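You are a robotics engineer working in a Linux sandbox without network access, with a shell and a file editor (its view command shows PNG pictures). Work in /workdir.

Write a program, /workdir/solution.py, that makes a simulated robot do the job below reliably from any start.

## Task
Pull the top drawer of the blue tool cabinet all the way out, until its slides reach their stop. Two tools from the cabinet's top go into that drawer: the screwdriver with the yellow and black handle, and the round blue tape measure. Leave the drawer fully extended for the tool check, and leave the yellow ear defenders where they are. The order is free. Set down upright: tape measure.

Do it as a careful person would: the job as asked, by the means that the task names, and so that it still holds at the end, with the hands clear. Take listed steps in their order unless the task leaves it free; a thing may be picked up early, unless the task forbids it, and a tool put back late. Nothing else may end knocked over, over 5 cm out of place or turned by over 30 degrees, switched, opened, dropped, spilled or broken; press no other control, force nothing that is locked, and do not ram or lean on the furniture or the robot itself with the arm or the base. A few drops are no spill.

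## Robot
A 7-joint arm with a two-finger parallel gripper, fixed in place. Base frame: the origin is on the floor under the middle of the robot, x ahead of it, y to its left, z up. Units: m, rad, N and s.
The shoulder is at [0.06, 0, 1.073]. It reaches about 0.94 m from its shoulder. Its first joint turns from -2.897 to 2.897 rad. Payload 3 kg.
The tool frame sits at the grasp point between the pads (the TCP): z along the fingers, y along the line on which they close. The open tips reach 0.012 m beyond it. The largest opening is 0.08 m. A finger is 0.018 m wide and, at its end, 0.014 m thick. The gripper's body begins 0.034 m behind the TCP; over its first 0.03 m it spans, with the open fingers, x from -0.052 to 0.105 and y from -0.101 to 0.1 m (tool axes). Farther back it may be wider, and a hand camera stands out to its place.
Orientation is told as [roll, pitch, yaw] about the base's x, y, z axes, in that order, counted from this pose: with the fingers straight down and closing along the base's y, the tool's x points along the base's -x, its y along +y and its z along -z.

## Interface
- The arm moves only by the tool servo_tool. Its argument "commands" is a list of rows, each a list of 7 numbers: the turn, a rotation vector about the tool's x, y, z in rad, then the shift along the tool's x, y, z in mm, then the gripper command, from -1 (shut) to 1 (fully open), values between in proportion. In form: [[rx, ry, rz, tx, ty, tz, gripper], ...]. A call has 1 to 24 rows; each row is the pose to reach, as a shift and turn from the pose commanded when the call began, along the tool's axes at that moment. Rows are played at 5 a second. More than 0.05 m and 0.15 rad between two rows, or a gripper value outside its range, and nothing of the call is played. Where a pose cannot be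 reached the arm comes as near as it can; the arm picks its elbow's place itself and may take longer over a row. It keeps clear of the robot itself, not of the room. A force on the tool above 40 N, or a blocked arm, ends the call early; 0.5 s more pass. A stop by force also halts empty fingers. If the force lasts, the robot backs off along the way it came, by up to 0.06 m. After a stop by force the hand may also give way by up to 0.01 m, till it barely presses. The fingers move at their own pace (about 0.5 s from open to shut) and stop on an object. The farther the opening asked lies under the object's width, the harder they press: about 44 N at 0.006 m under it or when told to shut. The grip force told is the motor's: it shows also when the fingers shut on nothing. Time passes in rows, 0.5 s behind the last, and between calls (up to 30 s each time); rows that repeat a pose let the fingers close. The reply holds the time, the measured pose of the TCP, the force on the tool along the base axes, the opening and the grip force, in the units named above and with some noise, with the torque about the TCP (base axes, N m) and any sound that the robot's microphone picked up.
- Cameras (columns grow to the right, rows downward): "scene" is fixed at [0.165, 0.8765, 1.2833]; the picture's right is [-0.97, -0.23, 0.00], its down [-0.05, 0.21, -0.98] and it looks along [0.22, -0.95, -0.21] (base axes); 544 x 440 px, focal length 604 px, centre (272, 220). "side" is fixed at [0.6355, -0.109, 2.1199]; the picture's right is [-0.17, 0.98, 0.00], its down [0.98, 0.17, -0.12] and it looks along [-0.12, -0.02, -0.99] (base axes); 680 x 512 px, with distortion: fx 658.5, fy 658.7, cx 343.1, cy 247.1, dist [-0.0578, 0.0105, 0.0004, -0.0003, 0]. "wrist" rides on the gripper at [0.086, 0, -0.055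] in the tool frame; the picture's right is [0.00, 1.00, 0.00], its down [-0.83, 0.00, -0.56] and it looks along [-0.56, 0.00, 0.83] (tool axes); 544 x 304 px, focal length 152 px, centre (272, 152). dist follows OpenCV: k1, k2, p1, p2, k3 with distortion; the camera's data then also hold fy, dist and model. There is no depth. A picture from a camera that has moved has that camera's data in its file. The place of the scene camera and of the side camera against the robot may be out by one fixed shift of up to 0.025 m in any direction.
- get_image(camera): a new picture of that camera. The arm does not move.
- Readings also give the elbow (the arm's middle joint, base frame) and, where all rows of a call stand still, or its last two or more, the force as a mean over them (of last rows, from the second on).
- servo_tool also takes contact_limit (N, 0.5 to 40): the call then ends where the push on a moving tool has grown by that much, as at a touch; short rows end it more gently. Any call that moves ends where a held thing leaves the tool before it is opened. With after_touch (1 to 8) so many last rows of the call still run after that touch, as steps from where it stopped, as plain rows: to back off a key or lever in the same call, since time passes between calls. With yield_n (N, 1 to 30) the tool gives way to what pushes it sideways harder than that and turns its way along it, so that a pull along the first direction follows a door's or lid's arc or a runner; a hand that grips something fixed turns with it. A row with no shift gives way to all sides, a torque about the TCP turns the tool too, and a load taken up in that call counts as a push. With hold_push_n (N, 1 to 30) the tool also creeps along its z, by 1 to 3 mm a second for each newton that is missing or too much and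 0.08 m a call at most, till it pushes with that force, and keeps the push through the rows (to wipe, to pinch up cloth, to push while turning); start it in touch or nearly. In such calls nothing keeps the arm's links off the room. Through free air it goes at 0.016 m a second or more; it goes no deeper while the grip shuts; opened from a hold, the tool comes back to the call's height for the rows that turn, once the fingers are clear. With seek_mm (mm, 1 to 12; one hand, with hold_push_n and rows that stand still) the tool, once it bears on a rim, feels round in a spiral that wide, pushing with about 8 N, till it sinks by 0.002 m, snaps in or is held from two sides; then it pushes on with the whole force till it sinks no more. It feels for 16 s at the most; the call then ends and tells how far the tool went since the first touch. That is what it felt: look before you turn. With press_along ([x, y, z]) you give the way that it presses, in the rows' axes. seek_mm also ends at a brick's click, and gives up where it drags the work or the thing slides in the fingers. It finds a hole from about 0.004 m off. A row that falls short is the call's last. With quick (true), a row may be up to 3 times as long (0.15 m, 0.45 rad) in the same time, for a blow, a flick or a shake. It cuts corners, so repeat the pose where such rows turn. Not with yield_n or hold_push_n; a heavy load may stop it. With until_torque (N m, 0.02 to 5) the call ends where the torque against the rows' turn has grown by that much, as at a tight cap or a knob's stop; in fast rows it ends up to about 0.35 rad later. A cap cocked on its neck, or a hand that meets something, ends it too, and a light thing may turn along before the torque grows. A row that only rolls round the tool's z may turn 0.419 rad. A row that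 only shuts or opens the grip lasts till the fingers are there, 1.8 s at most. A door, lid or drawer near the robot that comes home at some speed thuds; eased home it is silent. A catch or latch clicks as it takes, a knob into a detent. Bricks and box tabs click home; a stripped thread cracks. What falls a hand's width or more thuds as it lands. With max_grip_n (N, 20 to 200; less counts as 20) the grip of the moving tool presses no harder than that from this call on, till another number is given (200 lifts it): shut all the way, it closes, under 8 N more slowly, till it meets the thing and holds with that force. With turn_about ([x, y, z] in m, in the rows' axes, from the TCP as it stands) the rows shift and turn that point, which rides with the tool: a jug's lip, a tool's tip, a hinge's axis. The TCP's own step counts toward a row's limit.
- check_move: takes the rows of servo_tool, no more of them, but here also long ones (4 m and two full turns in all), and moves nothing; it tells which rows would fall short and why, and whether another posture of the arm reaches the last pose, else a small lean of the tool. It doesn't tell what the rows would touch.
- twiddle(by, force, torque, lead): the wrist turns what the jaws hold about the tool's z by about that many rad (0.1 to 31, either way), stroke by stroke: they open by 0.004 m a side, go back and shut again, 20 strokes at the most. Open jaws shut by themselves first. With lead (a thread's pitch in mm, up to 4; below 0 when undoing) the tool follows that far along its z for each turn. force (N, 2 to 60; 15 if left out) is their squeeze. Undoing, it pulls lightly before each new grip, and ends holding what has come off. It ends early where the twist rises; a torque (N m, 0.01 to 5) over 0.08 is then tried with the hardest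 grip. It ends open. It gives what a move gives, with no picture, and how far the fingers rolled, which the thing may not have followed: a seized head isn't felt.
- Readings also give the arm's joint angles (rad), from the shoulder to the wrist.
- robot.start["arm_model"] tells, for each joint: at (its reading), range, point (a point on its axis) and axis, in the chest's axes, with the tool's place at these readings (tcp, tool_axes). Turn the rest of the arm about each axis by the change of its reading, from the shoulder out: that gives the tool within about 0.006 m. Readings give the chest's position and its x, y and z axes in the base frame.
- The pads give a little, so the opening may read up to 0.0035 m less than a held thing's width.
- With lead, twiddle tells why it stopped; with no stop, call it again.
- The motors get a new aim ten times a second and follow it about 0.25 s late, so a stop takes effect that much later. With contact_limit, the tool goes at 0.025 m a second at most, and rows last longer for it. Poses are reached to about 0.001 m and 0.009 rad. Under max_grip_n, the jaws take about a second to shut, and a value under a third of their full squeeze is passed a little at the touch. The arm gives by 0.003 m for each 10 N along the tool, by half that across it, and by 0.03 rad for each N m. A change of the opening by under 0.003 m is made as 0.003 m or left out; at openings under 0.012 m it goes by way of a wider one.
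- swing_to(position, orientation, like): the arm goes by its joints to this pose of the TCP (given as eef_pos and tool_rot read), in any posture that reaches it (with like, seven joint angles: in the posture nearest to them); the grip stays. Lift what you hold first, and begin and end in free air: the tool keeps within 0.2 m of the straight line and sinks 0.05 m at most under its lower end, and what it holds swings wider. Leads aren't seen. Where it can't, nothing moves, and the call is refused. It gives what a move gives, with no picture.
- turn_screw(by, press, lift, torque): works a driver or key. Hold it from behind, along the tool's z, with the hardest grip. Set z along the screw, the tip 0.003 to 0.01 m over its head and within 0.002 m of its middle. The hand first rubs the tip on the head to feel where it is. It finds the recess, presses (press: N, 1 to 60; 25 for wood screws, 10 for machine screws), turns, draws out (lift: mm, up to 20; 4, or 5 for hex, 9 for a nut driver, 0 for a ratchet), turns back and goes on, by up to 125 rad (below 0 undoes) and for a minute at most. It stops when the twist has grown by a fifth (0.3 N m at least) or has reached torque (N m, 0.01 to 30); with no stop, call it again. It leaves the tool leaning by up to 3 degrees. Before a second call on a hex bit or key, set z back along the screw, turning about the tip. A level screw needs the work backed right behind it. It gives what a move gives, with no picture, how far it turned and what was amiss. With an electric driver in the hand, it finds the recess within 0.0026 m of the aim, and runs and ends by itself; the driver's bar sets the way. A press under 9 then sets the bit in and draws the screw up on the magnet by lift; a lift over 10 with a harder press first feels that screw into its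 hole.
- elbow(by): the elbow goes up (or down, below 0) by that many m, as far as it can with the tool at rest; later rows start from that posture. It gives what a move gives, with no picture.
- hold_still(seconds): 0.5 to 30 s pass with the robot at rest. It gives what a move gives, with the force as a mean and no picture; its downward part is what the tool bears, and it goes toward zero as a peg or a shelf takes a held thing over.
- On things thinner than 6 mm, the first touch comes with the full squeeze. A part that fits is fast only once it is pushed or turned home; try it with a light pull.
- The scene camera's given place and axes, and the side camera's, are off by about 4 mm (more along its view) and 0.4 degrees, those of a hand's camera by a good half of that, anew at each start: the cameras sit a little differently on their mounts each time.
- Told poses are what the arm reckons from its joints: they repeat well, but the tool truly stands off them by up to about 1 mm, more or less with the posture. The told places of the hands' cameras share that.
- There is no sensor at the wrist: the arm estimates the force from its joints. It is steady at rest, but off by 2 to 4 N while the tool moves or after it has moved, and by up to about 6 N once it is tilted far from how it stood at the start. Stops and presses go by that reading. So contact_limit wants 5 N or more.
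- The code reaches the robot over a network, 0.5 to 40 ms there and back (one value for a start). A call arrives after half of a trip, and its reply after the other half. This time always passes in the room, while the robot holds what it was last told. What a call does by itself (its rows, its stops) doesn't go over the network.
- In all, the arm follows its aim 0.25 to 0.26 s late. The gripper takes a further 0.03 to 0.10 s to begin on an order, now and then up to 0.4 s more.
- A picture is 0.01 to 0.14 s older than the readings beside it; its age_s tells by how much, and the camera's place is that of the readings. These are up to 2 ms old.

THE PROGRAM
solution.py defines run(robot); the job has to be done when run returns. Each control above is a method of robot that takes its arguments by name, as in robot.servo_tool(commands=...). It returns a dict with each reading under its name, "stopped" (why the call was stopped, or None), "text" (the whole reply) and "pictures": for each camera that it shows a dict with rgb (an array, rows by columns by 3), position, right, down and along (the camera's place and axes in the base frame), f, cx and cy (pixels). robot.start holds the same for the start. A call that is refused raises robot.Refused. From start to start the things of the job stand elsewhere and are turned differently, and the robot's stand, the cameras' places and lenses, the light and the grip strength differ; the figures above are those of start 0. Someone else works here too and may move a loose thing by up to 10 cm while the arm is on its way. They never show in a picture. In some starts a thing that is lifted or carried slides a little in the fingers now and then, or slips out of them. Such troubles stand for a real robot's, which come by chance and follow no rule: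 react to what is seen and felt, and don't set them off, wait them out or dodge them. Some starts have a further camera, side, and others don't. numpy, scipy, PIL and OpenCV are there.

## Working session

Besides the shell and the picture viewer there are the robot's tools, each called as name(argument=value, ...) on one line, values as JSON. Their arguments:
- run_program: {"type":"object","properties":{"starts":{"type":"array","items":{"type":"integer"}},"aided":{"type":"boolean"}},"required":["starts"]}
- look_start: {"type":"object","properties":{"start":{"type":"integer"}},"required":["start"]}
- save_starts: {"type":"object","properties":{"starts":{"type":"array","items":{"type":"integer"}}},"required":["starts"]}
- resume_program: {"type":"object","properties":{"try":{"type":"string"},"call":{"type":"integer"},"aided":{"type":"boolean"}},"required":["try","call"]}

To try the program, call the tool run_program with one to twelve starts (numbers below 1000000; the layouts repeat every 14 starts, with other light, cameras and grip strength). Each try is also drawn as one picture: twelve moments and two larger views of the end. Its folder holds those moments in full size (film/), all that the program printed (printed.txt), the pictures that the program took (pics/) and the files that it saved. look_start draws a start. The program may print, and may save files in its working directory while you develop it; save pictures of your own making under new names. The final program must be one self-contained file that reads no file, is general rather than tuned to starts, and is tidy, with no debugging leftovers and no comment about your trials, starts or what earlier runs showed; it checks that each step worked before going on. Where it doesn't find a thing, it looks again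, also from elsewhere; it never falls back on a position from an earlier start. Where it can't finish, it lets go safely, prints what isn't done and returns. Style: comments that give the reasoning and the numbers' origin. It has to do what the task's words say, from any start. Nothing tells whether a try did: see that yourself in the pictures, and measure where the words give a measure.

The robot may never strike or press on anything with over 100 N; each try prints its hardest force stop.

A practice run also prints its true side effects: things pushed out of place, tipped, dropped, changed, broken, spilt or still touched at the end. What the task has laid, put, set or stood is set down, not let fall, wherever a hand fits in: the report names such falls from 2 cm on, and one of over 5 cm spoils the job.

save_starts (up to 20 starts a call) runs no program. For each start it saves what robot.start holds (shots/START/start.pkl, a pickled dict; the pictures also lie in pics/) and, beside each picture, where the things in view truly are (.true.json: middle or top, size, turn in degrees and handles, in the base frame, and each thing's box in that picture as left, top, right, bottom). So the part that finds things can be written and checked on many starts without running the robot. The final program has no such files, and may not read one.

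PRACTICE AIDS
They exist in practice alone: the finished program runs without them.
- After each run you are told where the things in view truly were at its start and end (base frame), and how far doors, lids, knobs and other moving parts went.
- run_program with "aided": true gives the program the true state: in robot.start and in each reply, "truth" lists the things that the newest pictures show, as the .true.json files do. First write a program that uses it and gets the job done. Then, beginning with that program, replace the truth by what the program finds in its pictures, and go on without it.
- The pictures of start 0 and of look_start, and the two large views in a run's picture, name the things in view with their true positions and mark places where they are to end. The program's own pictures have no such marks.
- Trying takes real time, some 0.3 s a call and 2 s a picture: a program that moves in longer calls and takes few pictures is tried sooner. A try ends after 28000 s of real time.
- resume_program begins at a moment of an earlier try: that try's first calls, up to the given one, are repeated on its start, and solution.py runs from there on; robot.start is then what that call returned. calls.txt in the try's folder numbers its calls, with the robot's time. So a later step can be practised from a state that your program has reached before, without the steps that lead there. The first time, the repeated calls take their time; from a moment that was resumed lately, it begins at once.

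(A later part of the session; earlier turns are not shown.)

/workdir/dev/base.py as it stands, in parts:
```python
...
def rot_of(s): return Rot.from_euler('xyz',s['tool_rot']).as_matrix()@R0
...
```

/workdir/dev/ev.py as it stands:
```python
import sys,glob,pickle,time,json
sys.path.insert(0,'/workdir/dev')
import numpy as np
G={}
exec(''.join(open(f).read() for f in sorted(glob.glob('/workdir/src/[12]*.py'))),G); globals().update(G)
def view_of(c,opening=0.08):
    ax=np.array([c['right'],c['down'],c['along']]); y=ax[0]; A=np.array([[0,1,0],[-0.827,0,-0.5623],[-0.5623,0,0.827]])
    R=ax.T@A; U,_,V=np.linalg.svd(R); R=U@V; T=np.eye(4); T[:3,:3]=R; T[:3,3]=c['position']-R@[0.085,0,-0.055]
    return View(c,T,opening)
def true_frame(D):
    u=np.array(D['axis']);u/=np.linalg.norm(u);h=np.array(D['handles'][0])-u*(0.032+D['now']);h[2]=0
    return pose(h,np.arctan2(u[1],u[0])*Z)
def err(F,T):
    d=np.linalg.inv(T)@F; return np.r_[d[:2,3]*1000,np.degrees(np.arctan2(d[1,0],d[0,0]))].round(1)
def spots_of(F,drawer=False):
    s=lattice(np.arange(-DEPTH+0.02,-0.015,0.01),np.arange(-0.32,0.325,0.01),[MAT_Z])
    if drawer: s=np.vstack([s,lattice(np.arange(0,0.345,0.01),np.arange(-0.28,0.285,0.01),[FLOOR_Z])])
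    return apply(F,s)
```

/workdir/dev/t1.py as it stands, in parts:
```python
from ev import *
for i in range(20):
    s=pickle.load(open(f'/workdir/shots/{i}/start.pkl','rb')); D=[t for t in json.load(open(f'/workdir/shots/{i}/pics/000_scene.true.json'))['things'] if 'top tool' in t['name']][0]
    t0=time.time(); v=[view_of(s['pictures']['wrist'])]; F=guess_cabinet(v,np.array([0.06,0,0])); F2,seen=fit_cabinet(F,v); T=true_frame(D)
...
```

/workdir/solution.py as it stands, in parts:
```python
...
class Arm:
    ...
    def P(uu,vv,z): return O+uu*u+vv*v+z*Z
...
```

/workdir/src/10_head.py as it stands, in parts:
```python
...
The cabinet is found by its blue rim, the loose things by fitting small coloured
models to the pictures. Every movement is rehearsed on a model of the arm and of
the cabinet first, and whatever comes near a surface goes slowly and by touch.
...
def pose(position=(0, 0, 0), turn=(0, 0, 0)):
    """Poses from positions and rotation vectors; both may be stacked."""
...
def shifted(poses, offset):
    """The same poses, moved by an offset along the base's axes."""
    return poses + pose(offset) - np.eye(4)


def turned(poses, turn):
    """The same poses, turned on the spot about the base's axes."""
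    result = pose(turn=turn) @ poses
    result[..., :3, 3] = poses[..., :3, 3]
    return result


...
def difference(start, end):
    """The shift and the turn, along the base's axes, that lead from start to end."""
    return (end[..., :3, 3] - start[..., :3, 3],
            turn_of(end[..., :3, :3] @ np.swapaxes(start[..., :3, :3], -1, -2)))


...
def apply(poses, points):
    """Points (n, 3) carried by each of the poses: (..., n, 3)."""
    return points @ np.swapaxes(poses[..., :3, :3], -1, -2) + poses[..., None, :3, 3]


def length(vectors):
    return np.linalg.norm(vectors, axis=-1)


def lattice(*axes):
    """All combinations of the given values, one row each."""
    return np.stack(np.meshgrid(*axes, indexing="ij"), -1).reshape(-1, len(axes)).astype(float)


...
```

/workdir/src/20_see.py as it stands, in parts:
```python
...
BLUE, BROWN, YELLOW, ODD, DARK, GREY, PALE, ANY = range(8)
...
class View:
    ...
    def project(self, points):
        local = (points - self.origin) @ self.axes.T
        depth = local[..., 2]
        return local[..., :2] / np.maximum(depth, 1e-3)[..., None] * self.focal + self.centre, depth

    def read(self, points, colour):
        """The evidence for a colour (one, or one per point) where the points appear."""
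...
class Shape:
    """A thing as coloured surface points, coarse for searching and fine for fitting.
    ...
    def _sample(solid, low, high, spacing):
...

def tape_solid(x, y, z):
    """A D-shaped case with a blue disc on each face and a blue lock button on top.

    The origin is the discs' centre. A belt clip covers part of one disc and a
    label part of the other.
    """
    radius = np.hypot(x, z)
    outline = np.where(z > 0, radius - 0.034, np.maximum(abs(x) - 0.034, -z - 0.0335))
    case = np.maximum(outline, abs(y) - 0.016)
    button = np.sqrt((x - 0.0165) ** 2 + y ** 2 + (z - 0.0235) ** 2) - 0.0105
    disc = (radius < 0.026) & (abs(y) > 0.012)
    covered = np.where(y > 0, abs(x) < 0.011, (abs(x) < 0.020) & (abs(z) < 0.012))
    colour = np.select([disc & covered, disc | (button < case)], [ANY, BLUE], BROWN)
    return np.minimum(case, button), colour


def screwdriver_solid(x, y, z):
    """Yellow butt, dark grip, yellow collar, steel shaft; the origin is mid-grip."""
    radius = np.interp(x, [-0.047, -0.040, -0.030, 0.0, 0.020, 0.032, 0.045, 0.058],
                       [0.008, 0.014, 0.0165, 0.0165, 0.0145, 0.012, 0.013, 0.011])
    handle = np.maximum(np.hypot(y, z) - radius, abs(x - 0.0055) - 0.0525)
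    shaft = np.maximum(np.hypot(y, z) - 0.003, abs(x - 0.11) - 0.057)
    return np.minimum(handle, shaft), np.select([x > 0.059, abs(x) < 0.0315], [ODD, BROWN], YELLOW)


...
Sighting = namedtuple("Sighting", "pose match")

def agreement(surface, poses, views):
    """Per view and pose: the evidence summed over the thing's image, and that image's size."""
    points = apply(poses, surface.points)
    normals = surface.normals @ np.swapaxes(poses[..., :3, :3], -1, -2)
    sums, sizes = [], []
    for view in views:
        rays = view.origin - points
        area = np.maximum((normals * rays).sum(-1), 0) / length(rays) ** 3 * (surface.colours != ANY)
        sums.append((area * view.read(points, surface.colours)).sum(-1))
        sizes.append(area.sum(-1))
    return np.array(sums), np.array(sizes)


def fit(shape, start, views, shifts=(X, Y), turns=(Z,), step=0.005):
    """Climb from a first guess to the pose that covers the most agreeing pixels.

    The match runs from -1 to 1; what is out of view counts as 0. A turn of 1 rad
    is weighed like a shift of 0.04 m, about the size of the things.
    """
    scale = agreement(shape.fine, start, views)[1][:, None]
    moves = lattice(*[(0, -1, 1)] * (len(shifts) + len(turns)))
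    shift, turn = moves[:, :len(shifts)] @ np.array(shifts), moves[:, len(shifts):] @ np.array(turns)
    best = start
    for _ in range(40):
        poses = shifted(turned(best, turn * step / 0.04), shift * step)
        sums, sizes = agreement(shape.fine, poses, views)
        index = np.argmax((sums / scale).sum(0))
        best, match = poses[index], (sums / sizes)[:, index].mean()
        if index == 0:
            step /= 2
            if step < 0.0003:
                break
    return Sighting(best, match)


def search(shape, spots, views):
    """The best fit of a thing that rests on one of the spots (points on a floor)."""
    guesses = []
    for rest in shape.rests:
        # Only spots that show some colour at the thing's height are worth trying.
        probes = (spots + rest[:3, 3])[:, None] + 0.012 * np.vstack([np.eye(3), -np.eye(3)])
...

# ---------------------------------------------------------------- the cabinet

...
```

View /workdir/pics/z.png

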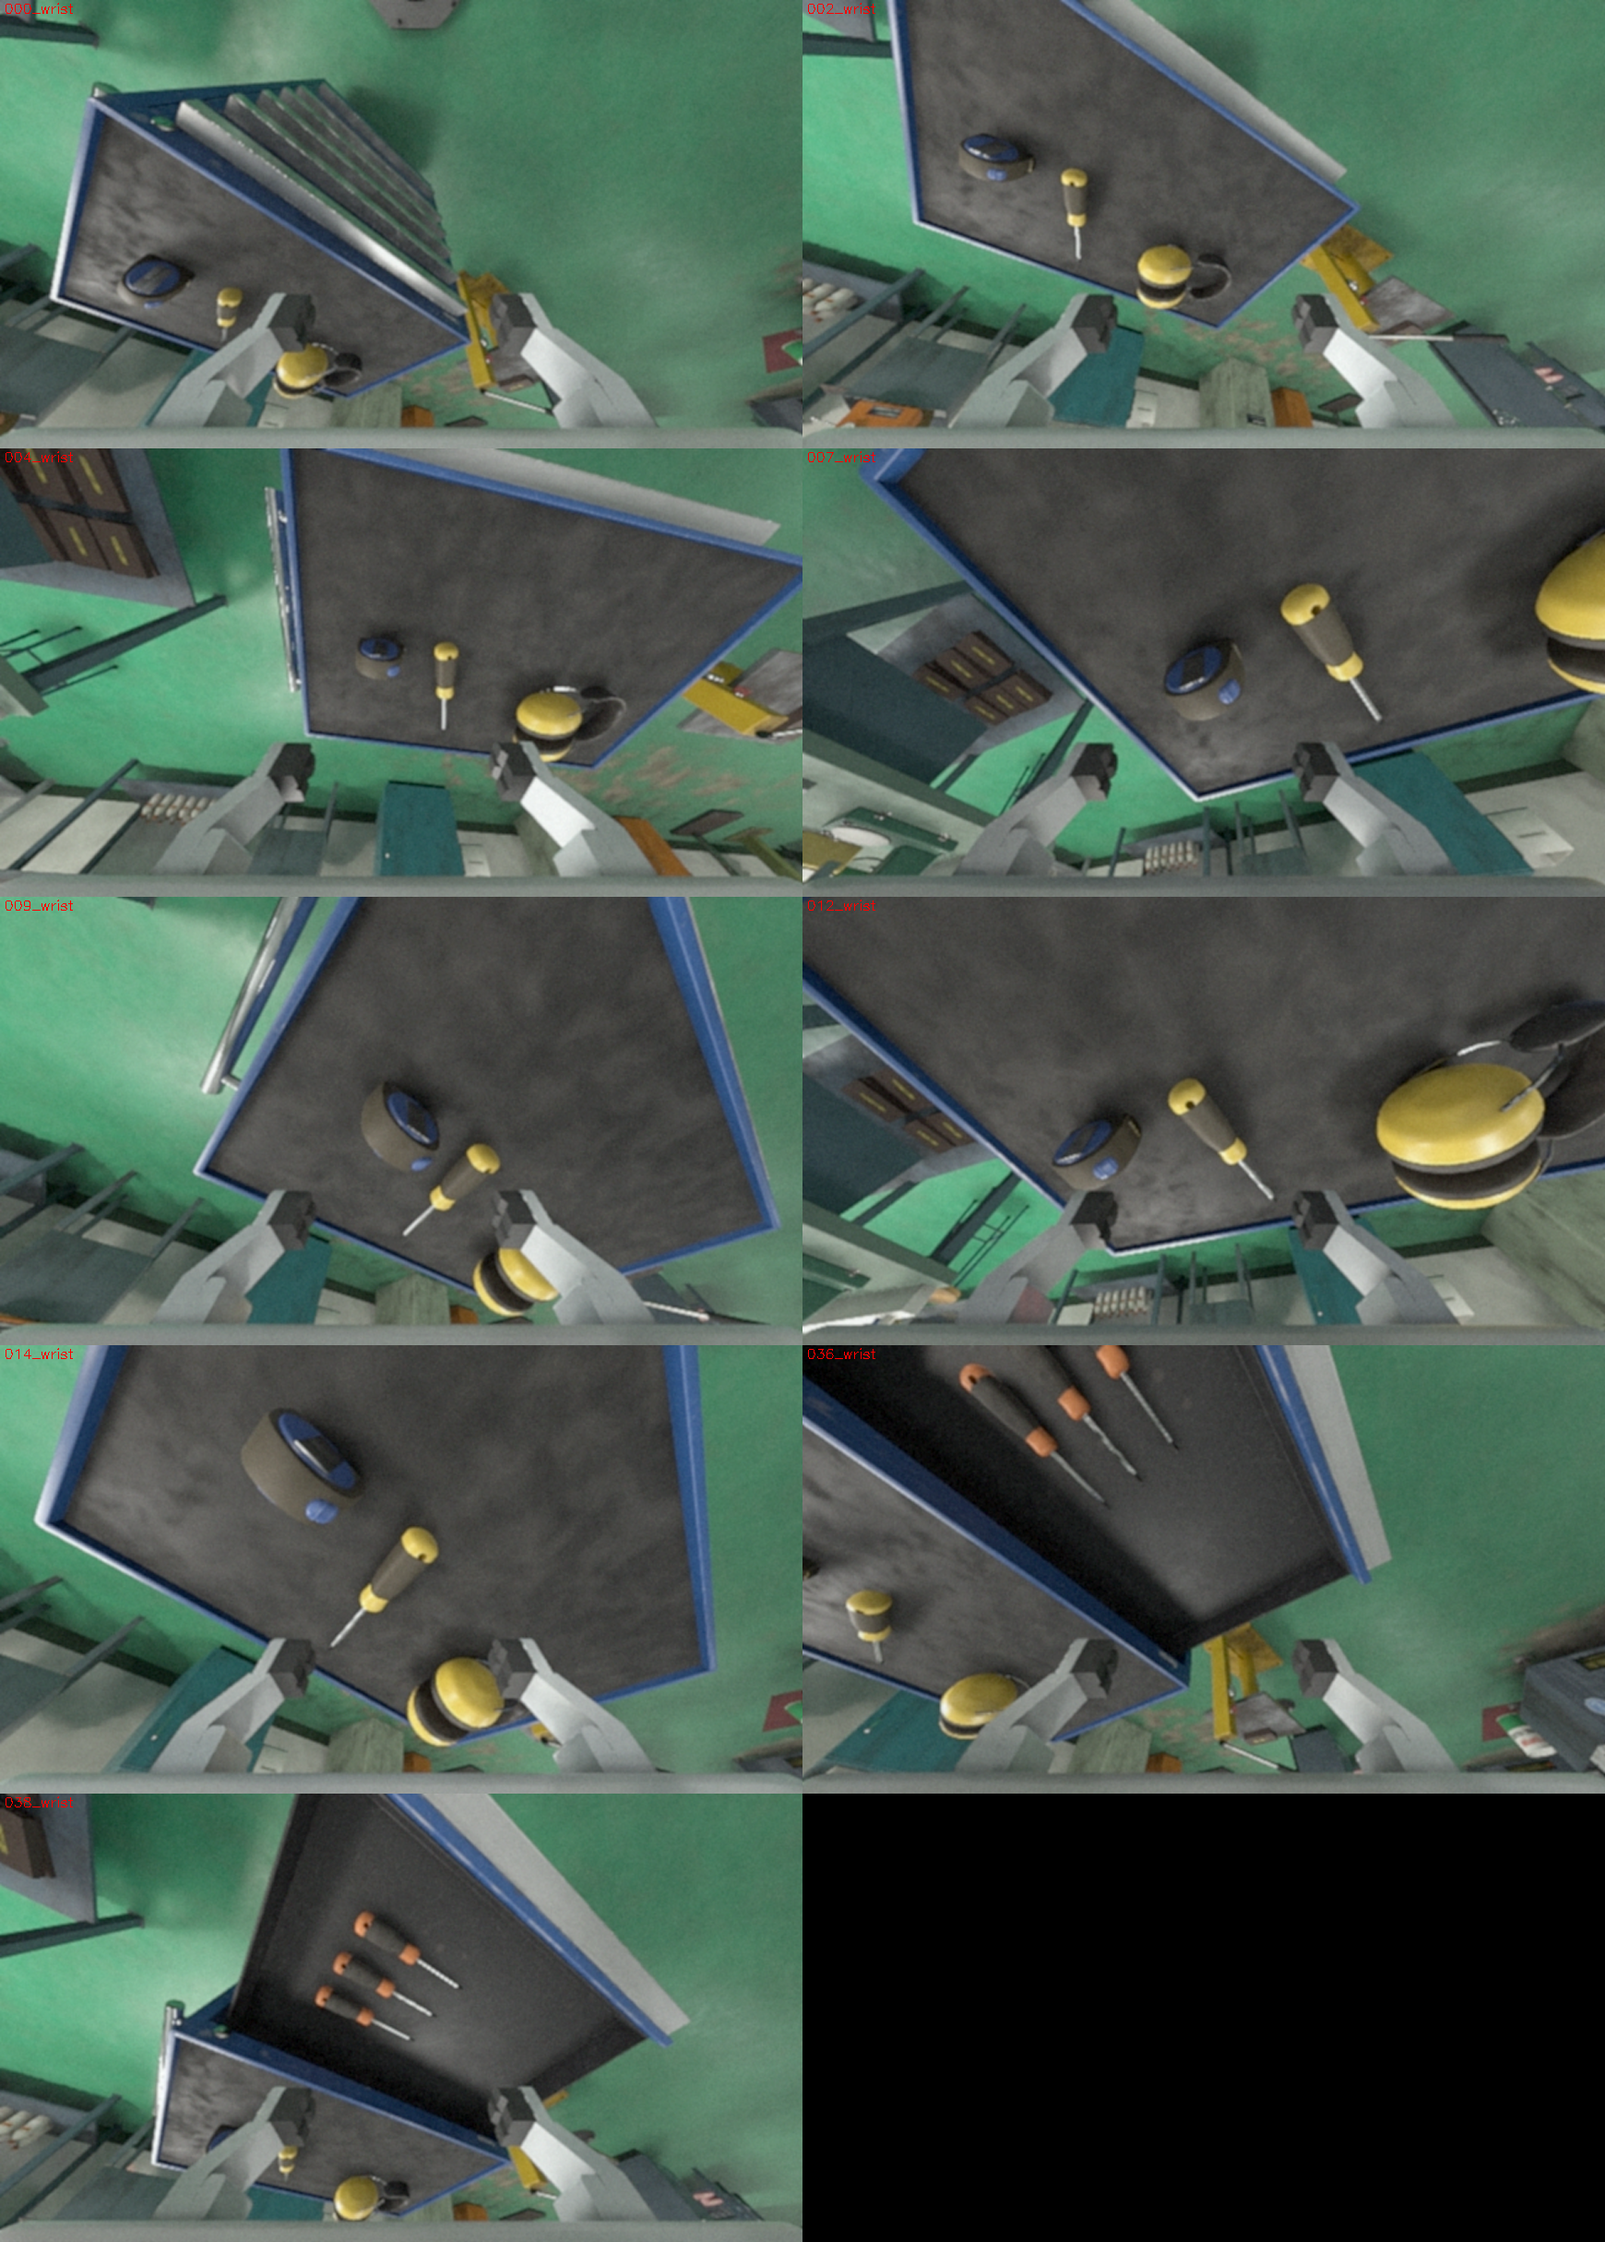

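```bash
cd /workdir/dev && cat > t2.py <<'EOF'
from ev import *
# crops round the tape: picture, evidence, model
def crop(c,v,P,sh,half=0.06,n=200):
    px,d=v.project(P[:3,3]); r=half*v.focal[0]/d; s=n/(2*r)
    M=np.array([[s,0,n/2-s*px[0]],[0,s,n/2-s*px[1]]])
    im=cv2.warpAffine((255*(c['rgb']/255.)**0.7).astype(np.uint8),M,(n,n),flags=cv2.INTER_CUBIC)
    e=(v.evidence+1)/2; e=np.dstack([e[...,BROWN],e[...,YELLOW],e[...,BLUE]]); e=cv2.warpAffine((255*e).astype(np.uint8),M,(n,n),flags=cv2.INTER_LINEAR)
    mo=im.copy(); pts=apply(P,sh.fine.points); nr=sh.fine.normals@P[:3,:3].T; vis=((v.origin-pts)*nr).sum(1)>0
    for p,col in zip(v.project(pts)[0][vis],sh.fine.colours[vis]):
        q=M@[*p,1]; cv2.circle(mo,(int(q[0]),int(q[1])),1,{BLUE:(0,255,255),BROWN:(255,0,0),YELLOW:(255,255,0)}.get(col,(255,255,255)),-1)
    return np.vstack([im,e,mo])[...,::-1]
if __name__=='__main__':
    L=pickle.load(open('/workdir/runs/005_start13/log.pkl','rb')); print([l[0] for l in L]); out=[]
    for l in L[:9]:
        tr={t['name']:t for t in l[3]['truth']}
        if 'tape measure' not in tr: continue
        t=tr['tape measure']; P=pose(t['centre'],np.radians(t['yaw'])*Z); out.append(crop(l[2],view_of(l[2]),P,TAPE))
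    row2=[]
    for st in (0,2,3,4,5,6,7):
        L=pickle.load(open(f'/workdir/runs/004_start{st}/log.pkl','rb')); t={t['name']:t for t in L[1][3]['truth']}['tape measure']; P=pose(t['centre'],np.radians(t['yaw'])*Z)
        row2.append(crop(L[1][2],view_of(L[1][2]),P,TAPE))
    while len(row2)<len(out): row2.append(0*row2[0])
    cv2.imwrite('/workdir/pics/z.png',np.vstack([np.hstack(out),np.hstack(row2)]))
EOF
python t2.py
```

```text
['tape measure', 'tape measure', 'tape measure', 'tape measure', 'tape measure', 'tape measure', 'tape measure', 'tape measure', 'tape measure at', 'tape measure shut', 'tape measure lift', 'flat screwdriver', 'flat screwdriver', 'flat screwdriver', 'flat screwdriver', 'flat screwdriver', 'flat screwdriver', 'flat screwdriver', 'flat screwdriver', 'flat screwdriver at', 'flat screwdriver shut', 'flat screwdriver lift']
```

View /workdir/pics/z.png

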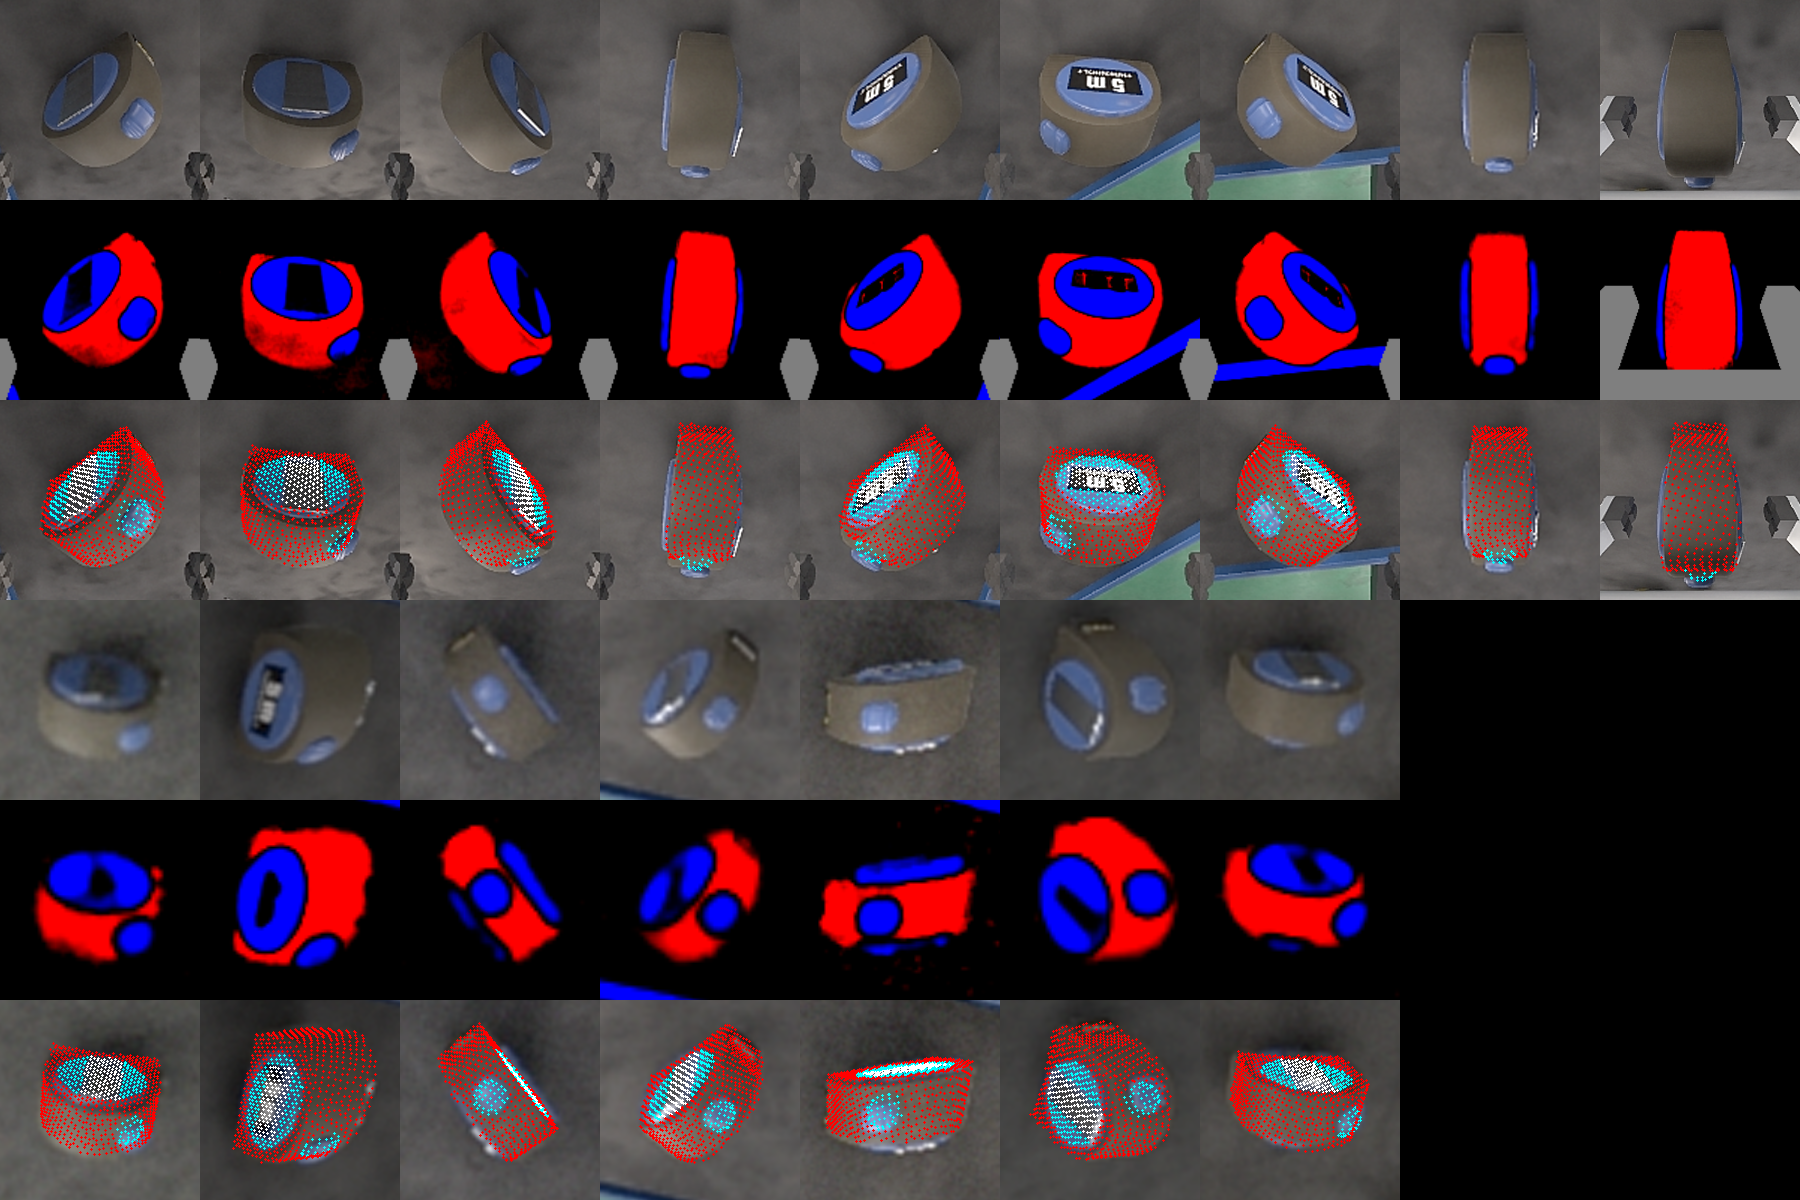

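```bash
cd /workdir/dev && cat > t3.py <<'EOF'
from ev import *
from t2 import crop
L=pickle.load(open('/workdir/runs/005_start13/log.pkl','rb')); D=[]
for l in L[:9]:
    tr={t['name']:t for t in l[3]['truth']}
    t=tr['tape measure']; D.append((l[2],view_of(l[2]),pose(t['centre'],np.radians(t['yaw'])*Z)))
print(t)
def make(p):
    R,half,fr,bk,dr,dh,bx,bz,br,cz,ox,oy=p/1000
    def solid(x,y,z):
        x=x-ox; y=y-oy; zz=z-cz
        radius=np.hypot(x,zz)
        foot=np.maximum.reduce([x-fr,-x-bk,-z-0.0335,zz])
        outline=np.minimum(np.maximum(radius-R,-z-0.0335),foot)
        case=np.maximum(outline,abs(y)-half)
        disc=np.maximum(radius-dr,abs(y)-dh)
        button=np.sqrt((x-bx)**2+y**2+(zz-bz)**2)-br
        covered=np.where(y>0,abs(x)<0.011,(abs(x)<0.020)&(abs(zz)<0.012))
        d=np.minimum.reduce([case,disc,button])
        return d,np.select([(disc<case)&covered&(radius<dr-0.002),d<case],[ANY,BLUE],BROWN)
    sh=Shape.__new__(Shape); sh.fine=Shape._sample(solid,(-0.042,-0.022,-0.04),(0.042,0.022,0.04),0.0016); return sh
def score(p):
    sh=make(p); return sum(agreement(sh.fine,P,[v])[0][0]/s for (c,v,P),s in zip(D,S))/len(D)
p=np.array([34,14.5,34,30,26,17.5,17,25,10,0,0,0.]); sh=make(p); S=[agreement(sh.fine,P,[v])[1][0] for c,v,P in D]; b=score(p); print(b)
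for step in (2,2,1,1,0.5):
    for i in range(len(p)):
        for sg in (1,-1):
            while True:
                q=p.copy(); q[i]+=sg*step; s=score(q)
                if s>b+0.001: p,b=q,s
                else: break
    print(step,p,b)
sh=make(p); cv2.imwrite('/workdir/pics/z.png',np.hstack([crop(c,v,P,sh) for c,v,P in D]))
EOF
time python t3.py
```

```text
{'name': 'tape measure', 'centre': [0.591, 0.346, 0.993], 'size': [0.072, 0.032, 0.067], 'yaw': 39.0, 'tilt': 1, 'foot_top_z': [0.96, 1.027]}
0.5630648849460635
2 [36.  14.5 34.  30.  30.  15.5 19.  25.  10.   0.   0.   0. ] 0.6509597192449237
2 [36.  14.5 34.  30.  30.  15.5 19.  25.  10.   0.   0.   0. ] 0.6509597192449237
1 [36.  14.5 34.  30.  29.  15.5 19.  25.  10.   1.   0.   0. ] 0.6584015369948003
1 [36.  14.5 34.  30.  29.  15.5 19.  25.  10.   1.   0.   0. ] 0.6584015369948003
0.5 [36.  14.5 34.  30.  29.  15.  19.  25.  10.   1.   0.   0. ] 0.6619037847408035
real	0m6.906s
user	0m11.531s
sys	0m1.077s
```

View /workdir/pics/z.png

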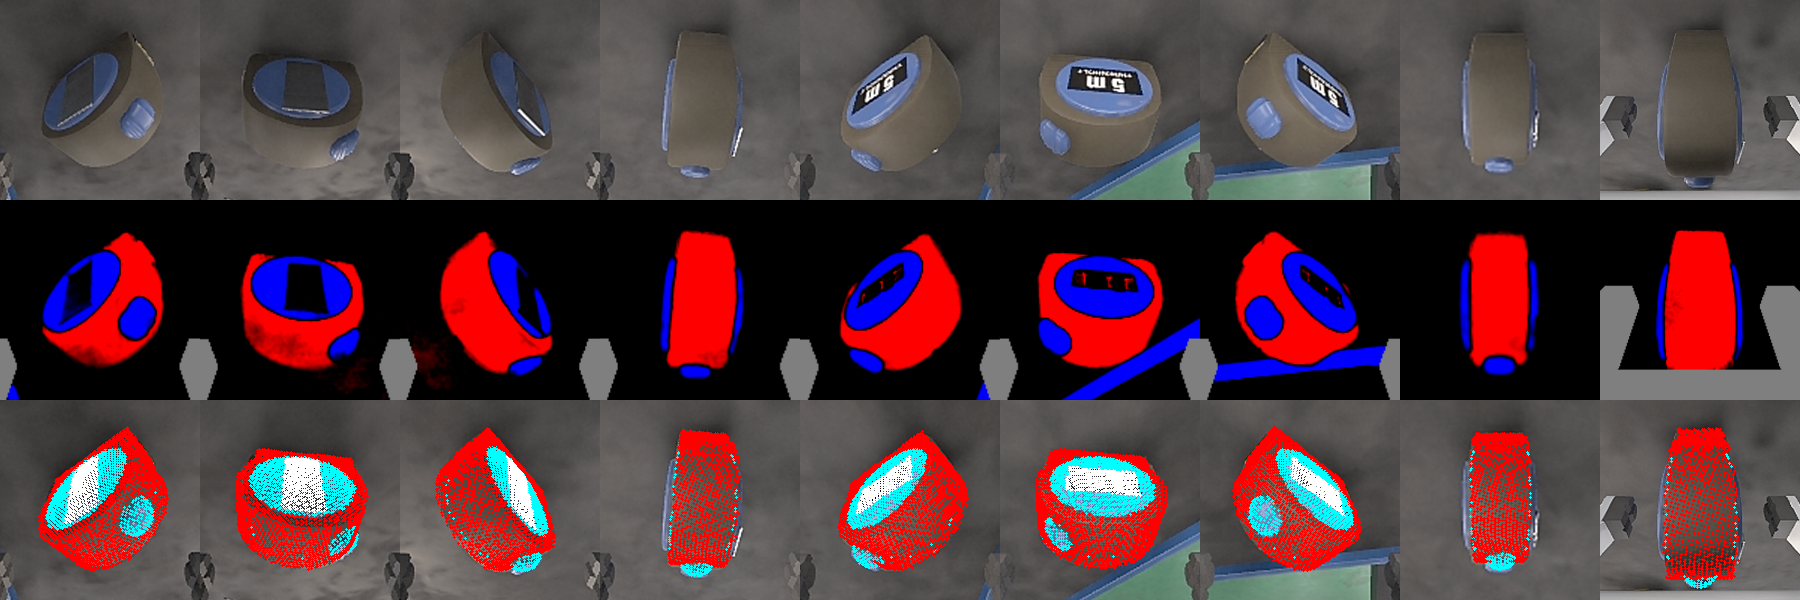

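```bash
cd /workdir && python - <<'EOF'
import re
s=open('src/20_see.py').read()
a=s.index('def tape_solid'); b=s.index('def screwdriver_solid')
s=s[:a]+'''def tape_solid(x, y, z):
    """A round case on a flat foot, with a blue disc on each face and a blue lock button.

    The origin is the discs' centre. A belt clip covers part of one disc and a
    label part of the other.
    """
    radius = np.hypot(x, z)
    outline = np.minimum(radius - 0.035, np.maximum(abs(x - 0.002) - 0.032, z))
    case = np.maximum.reduce([outline, -z - 0.0335, abs(y) - 0.0155])
    button = np.sqrt((x - 0.019) ** 2 + y ** 2 + (z - 0.025) ** 2) - 0.010
    disc = (radius < 0.0275) & (abs(y) > 0.012)
    covered = np.where(y > 0, abs(x) < 0.011, (abs(x) < 0.020) & (abs(z) < 0.012))
    colour = np.select([disc & covered, disc | (button < case)], [ANY, BLUE], BROWN)
    return np.minimum(case, button), colour


'''+s[b:]
a=s.index('def agreement'); b=s.index('# ---------------------------------------------------------------- the cabinet')
s=s[:a]+'''def agreement(surface, poses, views):
    """The evidence summed over a thing's image, and that image's size: (view, pose, colour)."""
    points = apply(poses, surface.points)
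    normals = surface.normals @ np.swapaxes(poses[..., :3, :3], -1, -2)
    members = surface.colours[:, None] == np.setdiff1d(surface.colours, ANY)
    sums, sizes = [], []
    for view in views:
        rays = view.origin - points
        area = np.maximum((normals * rays).sum(-1), 0) / length(rays) ** 3
        sums.append((area * view.read(points, surface.colours)) @ members)
        sizes.append(area @ members)
    return np.array(sums), np.array(sizes)


def match_of(sums, sizes):
    """From -1 to 1. Each colour counts alike, so a thing must show all of its colours."""
    scale = sizes.sum(-1, keepdims=True)
    return ((sums / scale).sum(0) / ((sizes / scale).sum(0) + 1e-3)).mean(-1)


def fit(shape, start, views, shifts=(X, Y), turns=(Z,), step=0.005):
    """Climb from a first guess to the pose that covers the most agreeing pixels.

    A turn of 1 rad is weighed like a shift of 0.04 m, about the size of the things.
    """
    scale = agreement(shape.fine, start, views)[1].sum(-1, keepdims=True)
    moves = lattice(*[(0, -1, 1)] * (len(shifts) + len(turns)))
    shift, turn = moves[:, :len(shifts)] @ np.array(shifts), moves[:, len(shifts):] @ np.array(turns)
    best = start
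    for _ in range(40):
        poses = shifted(turned(best, turn * step / 0.04), shift * step)
        sums, sizes = agreement(shape.fine, poses, views)
        index = np.argmax((sums.sum(-1) / scale).sum(0))
        best, match = poses[index], match_of(sums, sizes)[index]
        if index == 0:
            step /= 2
            if step < 0.0003:
                break
    return Sighting(best, match)


def search(shape, spots, views):
    """The best fit of a thing that rests on one of the spots (points on a floor)."""
    guesses = []
    near = lattice([-0.03, -0.015, 0, 0.015, 0.03], [-0.03, -0.015, 0, 0.015, 0.03], [0.005])
    colours = np.intersect1d(shape.coarse.colours, [BLUE, BROWN, YELLOW])
    for rest in shape.rests:
        # Only spots with all of the thing's hues nearby are worth trying.
        probes = (spots + rest[:3, 3])[:, None] + near
        shares = [sum(np.maximum(view.read(probes, c), 0).mean(-1) for view in views) for c in colours]
        likely = spots[np.argsort(-np.prod(np.add(shares, 0.01), 0))[:120]]
        yaws = np.arange(0, 2 * np.pi, np.pi / 8)[:, None] * Z
        poses = (pose(likely[:, None], yaws) @ rest).reshape(-1, 4, 4)
        scores = match_of(*agreement(shape.coarse, poses, views))
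        for _ in range(3):
            index = np.argmax(scores)
            guesses.append((scores[index], poses[index]))
            shift, turn = difference(poses[index], poses)
            scores[(length(shift) < 0.03) & (length(turn) < 0.8)] = -1
    guesses.sort(key=lambda guess: -guess[0])
    return max((fit(shape, start, views) for _, start in guesses[:5]), key=lambda found: found.match)


'''+s[b:]
open('src/20_see.py','w').write(s)
EOF
cd dev && sed -i 's/^for i in range(20):/for i in range(0):/' t1.py && python t1.py
cat > t4.py <<'EOF'
from ev import *
# rectified strips across each rim side at the true frame
rows=[]
for st in (0,4,7):
  L=pickle.load(open(f'/workdir/runs/004_start{st}/log.pkl','rb')); tr={t['name']:t for t in L[1][3]['truth']}; T=true_frame(tr['top tool cabinet drawer']); r=[]
  for l in L[:2]:
    v=view_of(l[2]); U,Vv=np.meshgrid(np.arange(-0.52,0.08,0.0012),np.arange(-0.38,0.38,0.0012),indexing='ij')
    P=apply(T,np.c_[U.ravel(),Vv.ravel(),np.full(U.size,RIM_Z)]); px=v.project(P)[0].reshape(*U.shape,2).astype(np.float32)
    im=cv2.remap((255*(l[2]['rgb']/255.)**0.7).astype(np.uint8),px[...,0],px[...,1],cv2.INTER_CUBIC)
    for uu in (0,-RIM,-DEPTH,-DEPTH+RIM): im[int(round((uu+0.52)/0.0012)),::6]=(255,0,0)
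    for vv in (-0.34,-0.332,0.332,0.34): im[::6,int(round((vv+0.38)/0.0012))]=(255,0,0)
    e=apply(np.linalg.inv(T),v.origin[None])[0]; cv2.circle(im,(int((e[1]+0.38)/0.0012),int((e[0]+0.52)/0.0012)),5,(255,255,0),-1); r.append(im[...,::-1])
  rows.append(np.vstack(r))
cv2.imwrite('/workdir/pics/z.png',np.hstack(rows))
EOF
python t4.py
```

```text
0 [-3.9 -0.6  0. ] [-4.   0.4  0.2] [0.95 0.85 1.   1.  ] 0.0115 0.3785
    tape measure [-1.7 -3.7  1.2] 0.4 1.0 | [-1.  -2.6  2.1] 0.51 1.8
    flat screwdriver [195.4 184.2 147.8] 0.31 1.0 | [173.3 170.6 179.1] 0.17 0.5
    ear defenders [ -1.5 -48.6   0.6] 0.57 1.0 | [ -1.5 -48.6   0.6] 0.57 0.4
2 [-2.4  0.5 -0.2] [-1.8  0.2 -0.1] [0.95 0.98 1.   1.  ] 0.0095 0.3755
    tape measure [ 0.  -2.4 -0.3] 0.63 1.0 | [ 0.6 -2.8 -0.3] 0.6 1.6
    flat screwdriver [ 412.3 -105.1   96.5] 0.32 1.0 | [416.2 -89.   96.5] -0.01 0.5
    ear defenders [ -4.1 -53.3   1.5] 0.63 1.0 | [ -4.1 -53.3   1.5] 0.63 0.4
3 [-0.7 -2.6 -0.2] [ 0.5 -2.8 -0.2] [0.95 0.72 0.9  0.92] 0.0165 0.3775
    tape measure [-0.  -2.4  2.5] 0.52 1.0 | [ 1.2 -1.4  1.2] 0.65 1.6
    flat screwdriver [ 0.5 -0.7 -4.2] 0.78 1.0 | [ 1.2 -0.  -2.9] 0.81 0.6
    ear defenders [-383.8  -98.1 -161.5] 0.44
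4 [-8.4 -3.7 -0. ] [-8.7 -4.8 -0.1] [0.92 0.02 0.95 0.  ] 0.0085 0.3755
    tape measure [-1.  -1.9  1.9] 0.27 1.0 | [-2.   0.8  4.1] 0.53 1.5
    flat screwdriver [-0.8 -3.7 -0.2] 0.68 1.0 | [-3.1  0.   1.6] 0.68 0.5
    ear defenders [ -9.8 -58.2  -0.9] 0.42 1.0 | [ -9.8 -58.2  -0.9] 0.42 0.4
5 [-3.9 -1.  -0.1] [-3.6 -0.9 -0.1] [0.98 0.68 1.   1.  ] 0.0095 0.3705
    tape measure [1.2 1.  2.3] 0.58 1.0 | [0.9 2.1 0.9] 0.56 1.7
    flat screwdriver [ 0.8 -0.1 -0. ] 0.67 1.0 | [ 1.5 -0.1 -1.4] 0.59 0.7
    ear defenders [-392.2  -99.1 -160.4] 0.51
6 [-1.5 -0.4 -0.1] [-1.8  0.9  0.1] [0.9  0.82 0.92 1.  ] 0.0115 0.3765
    tape measure [2.1 0.1 1.6] 0.53 1.0 | [ 0.8 -0.1  2.5] 0.59 1.5
    flat screwdriver [-1.7 -1.4 -0.6] 0.74 1.0 | [-0.3 -0.7 -1.1] 0.67 0.4
    ear defenders [-350.1  -98.2 -161.5] 0.42
7 [0.2 7.1 0.3] [0.3 5.7 0.3] [0.9  1.   0.98 1.  ] 0.0115 0.3735
    tape measure [-4.6  1.3  1.5] 0.49 1.0 | [-2.9  0.3  5.1] 0.61 1.9
    flat screwdriver [-0.2 -4.5  0.2] 0.75 1.0 | [-0.6 -3.2 -0.2] 0.72 0.6
    ear defenders [ -8.1 -52.8   2.1] 0.56 1.0 | [ -8.1 -52.8   2.1] 0.56 0.5
```

View /workdir/pics/z.png

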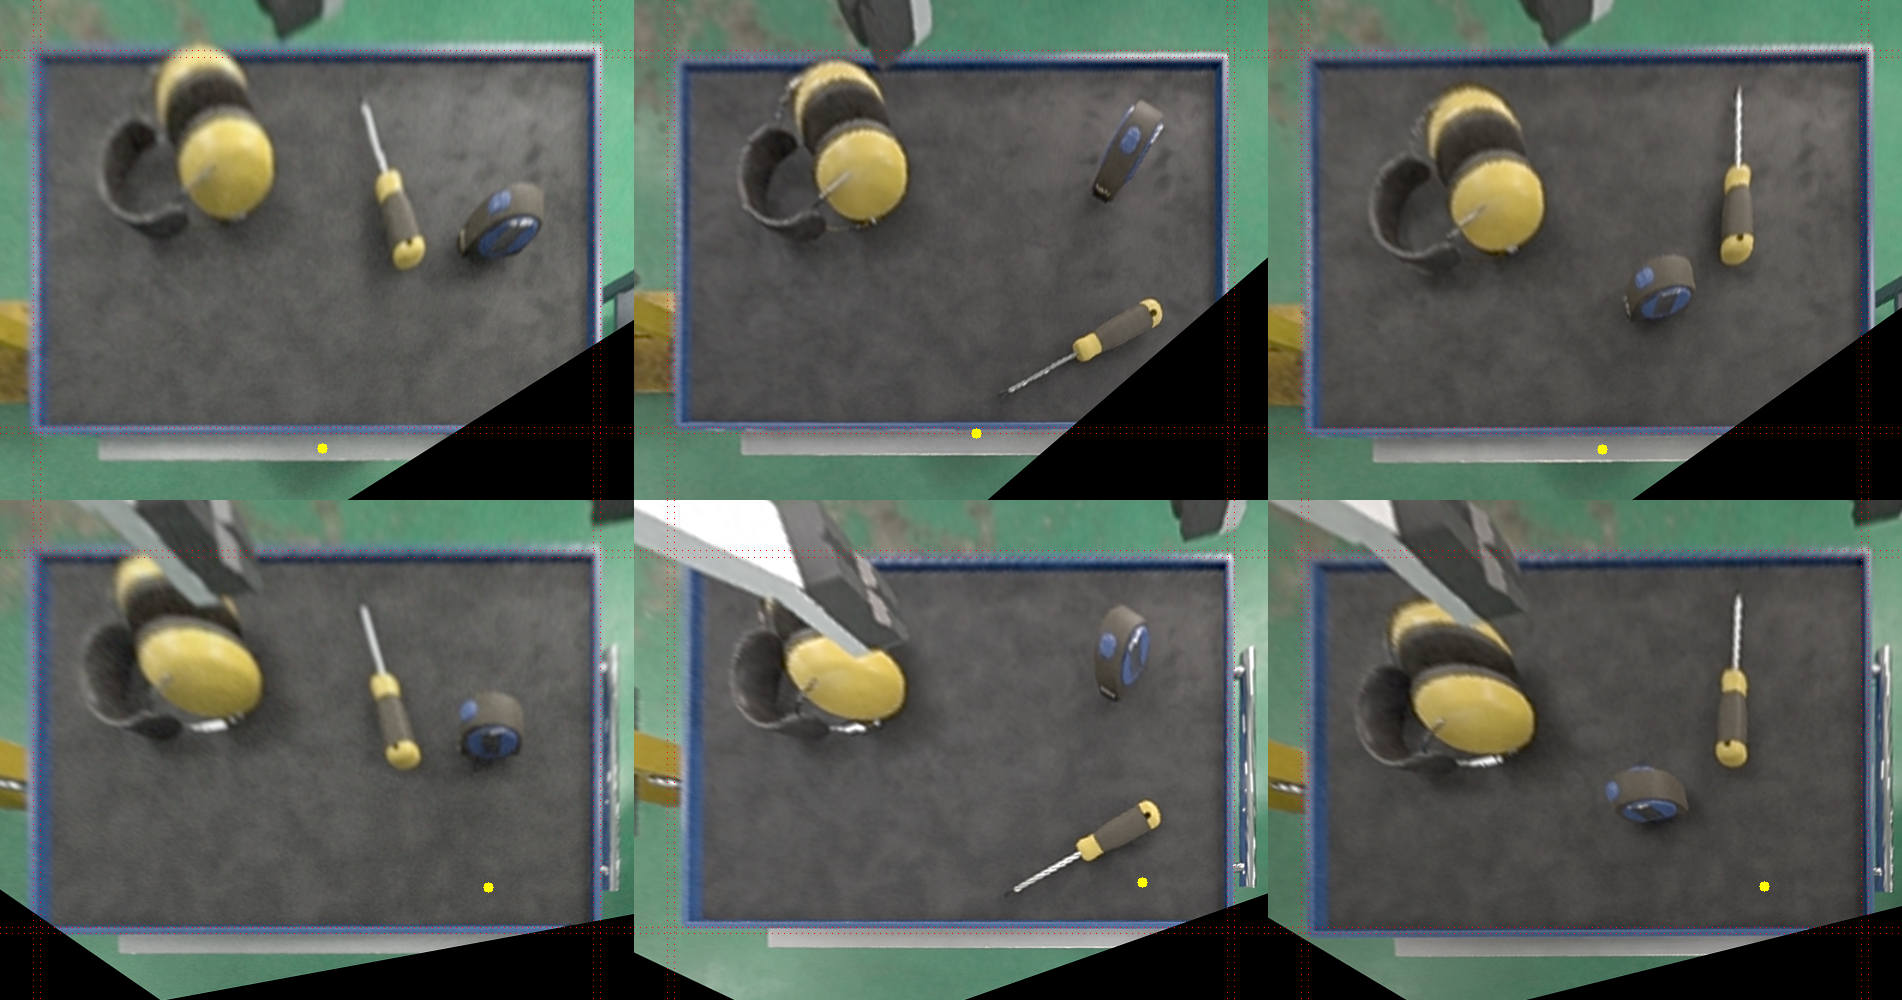

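```bash
cd /workdir/dev && cat > t5.py <<'EOF'
from ev import *
out=[]
for i in range(16):
    s=pickle.load(open(f'/workdir/shots/{i}/start.pkl','rb')); c=s['pictures']['wrist']; v=view_of(c)
    from base import rot_of
    T=pose(s['eef_pos']); T[:3,:3]=rot_of(s)
    print(i,c['rgb'].shape,round(c['f'],1),c['cx'],c['cy'],c.get('dist'),(T[:3,:3].T@(c['position']-T[:3,3])*1000).round(1),(v.axes@T[:3,:3])[2].round(3),s['opening'])
    # rectify onto the plane through the pads
    Yy,Zz=np.meshgrid(np.arange(-0.08,0.08,0.00035),np.arange(0.025,-0.04,-0.00035))
    px=v.project(apply(T,np.c_[np.full(Yy.size,0.009),Yy.ravel(),Zz.ravel()]))[0].reshape(*Yy.shape,2).astype(np.float32)
    im=cv2.remap(c['rgb'],px[...,0],px[...,1],cv2.INTER_CUBIC)
    for y in (-0.04,0.04): im[::3,int(round((y+0.08)/0.00035))]=(255,0,0)
    im[int(round((0.025-0.0125)/0.00035)),::3]=(255,0,0); cv2.putText(im,str(i),(4,14),0,0.5,(255,255,0),1); out.append(im[...,::-1])
cv2.imwrite('/workdir/pics/z.png',np.vstack([np.hstack(out[i:i+4]) for i in range(0,16,4)]))
EOF
python t5.py
```

```text
0 (304, 544, 3) 151.7 272.0 152.0 None [ 85.   -0.8 -54.9] [-0.562 -0.001  0.827] 0.0799
1 (304, 544, 3) 151.7 272.0 152.0 None [ 85.   -0.9 -54.5] [-0.561 -0.     0.828] 0.08
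2 (304, 544, 3) 151.7 272.0 152.0 None [ 84.9  -0.8 -54.8] [-0.561  0.     0.828] 0.08
3 (304, 544, 3) 151.7 272.0 152.0 None [ 85.2  -1.  -54.8] [-0.562  0.001  0.827] 0.08
4 (304, 544, 3) 151.7 272.0 152.0 None [ 84.9  -0.7 -54.5] [-0.561  0.001  0.828] 0.08
5 (304, 544, 3) 151.7 272.0 152.0 None [ 85.4  -0.8 -54.8] [-0.563 -0.001  0.827] 0.0801
6 (304, 544, 3) 151.7 272.0 152.0 None [ 85.1  -0.6 -54.9] [-0.561  0.001  0.828] 0.08
7 (304, 544, 3) 151.7 272.0 152.0 None [ 85.3  -0.8 -55. ] [-0.561  0.     0.828] 0.0802
8 (304, 544, 3) 151.7 272.0 152.0 None [ 85.1  -0.7 -54.9] [-0.562  0.002  0.827] 0.0799
9 (304, 544, 3) 151.7 272.0 152.0 None [ 84.9  -0.8 -54.7] [-0.563 -0.002  0.826] 0.0799
10 (304, 544, 3) 151.7 272.0 152.0 None [ 85.1  -0.9 -54.9] [-0.564 -0.     0.826] 0.08
11 (304, 544, 3) 151.7 272.0 152.0 None [ 85.2  -1.1 -54.7] [-0.563 -0.     0.827] 0.0801
12 (304, 544, 3) 151.7 272.0 152.0 None [ 85.2  -0.7 -54.7] [-0.562 -0.001  0.827] 0.0801
13 (304, 544, 3) 151.7 272.0 152.0 None [ 85.2  -0.7 -55. ] [-0.563  0.     0.827] 0.0801
14 (304, 544, 3) 151.7 272.0 152.0 None [ 85.2  -0.7 -54.7] [-0.562 -0.001  0.827] 0.08
15 (304, 544, 3) 151.7 272.0 152.0 None [ 85.4  -0.7 -54.8] [-0.562 -0.001  0.827] 0.08
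```

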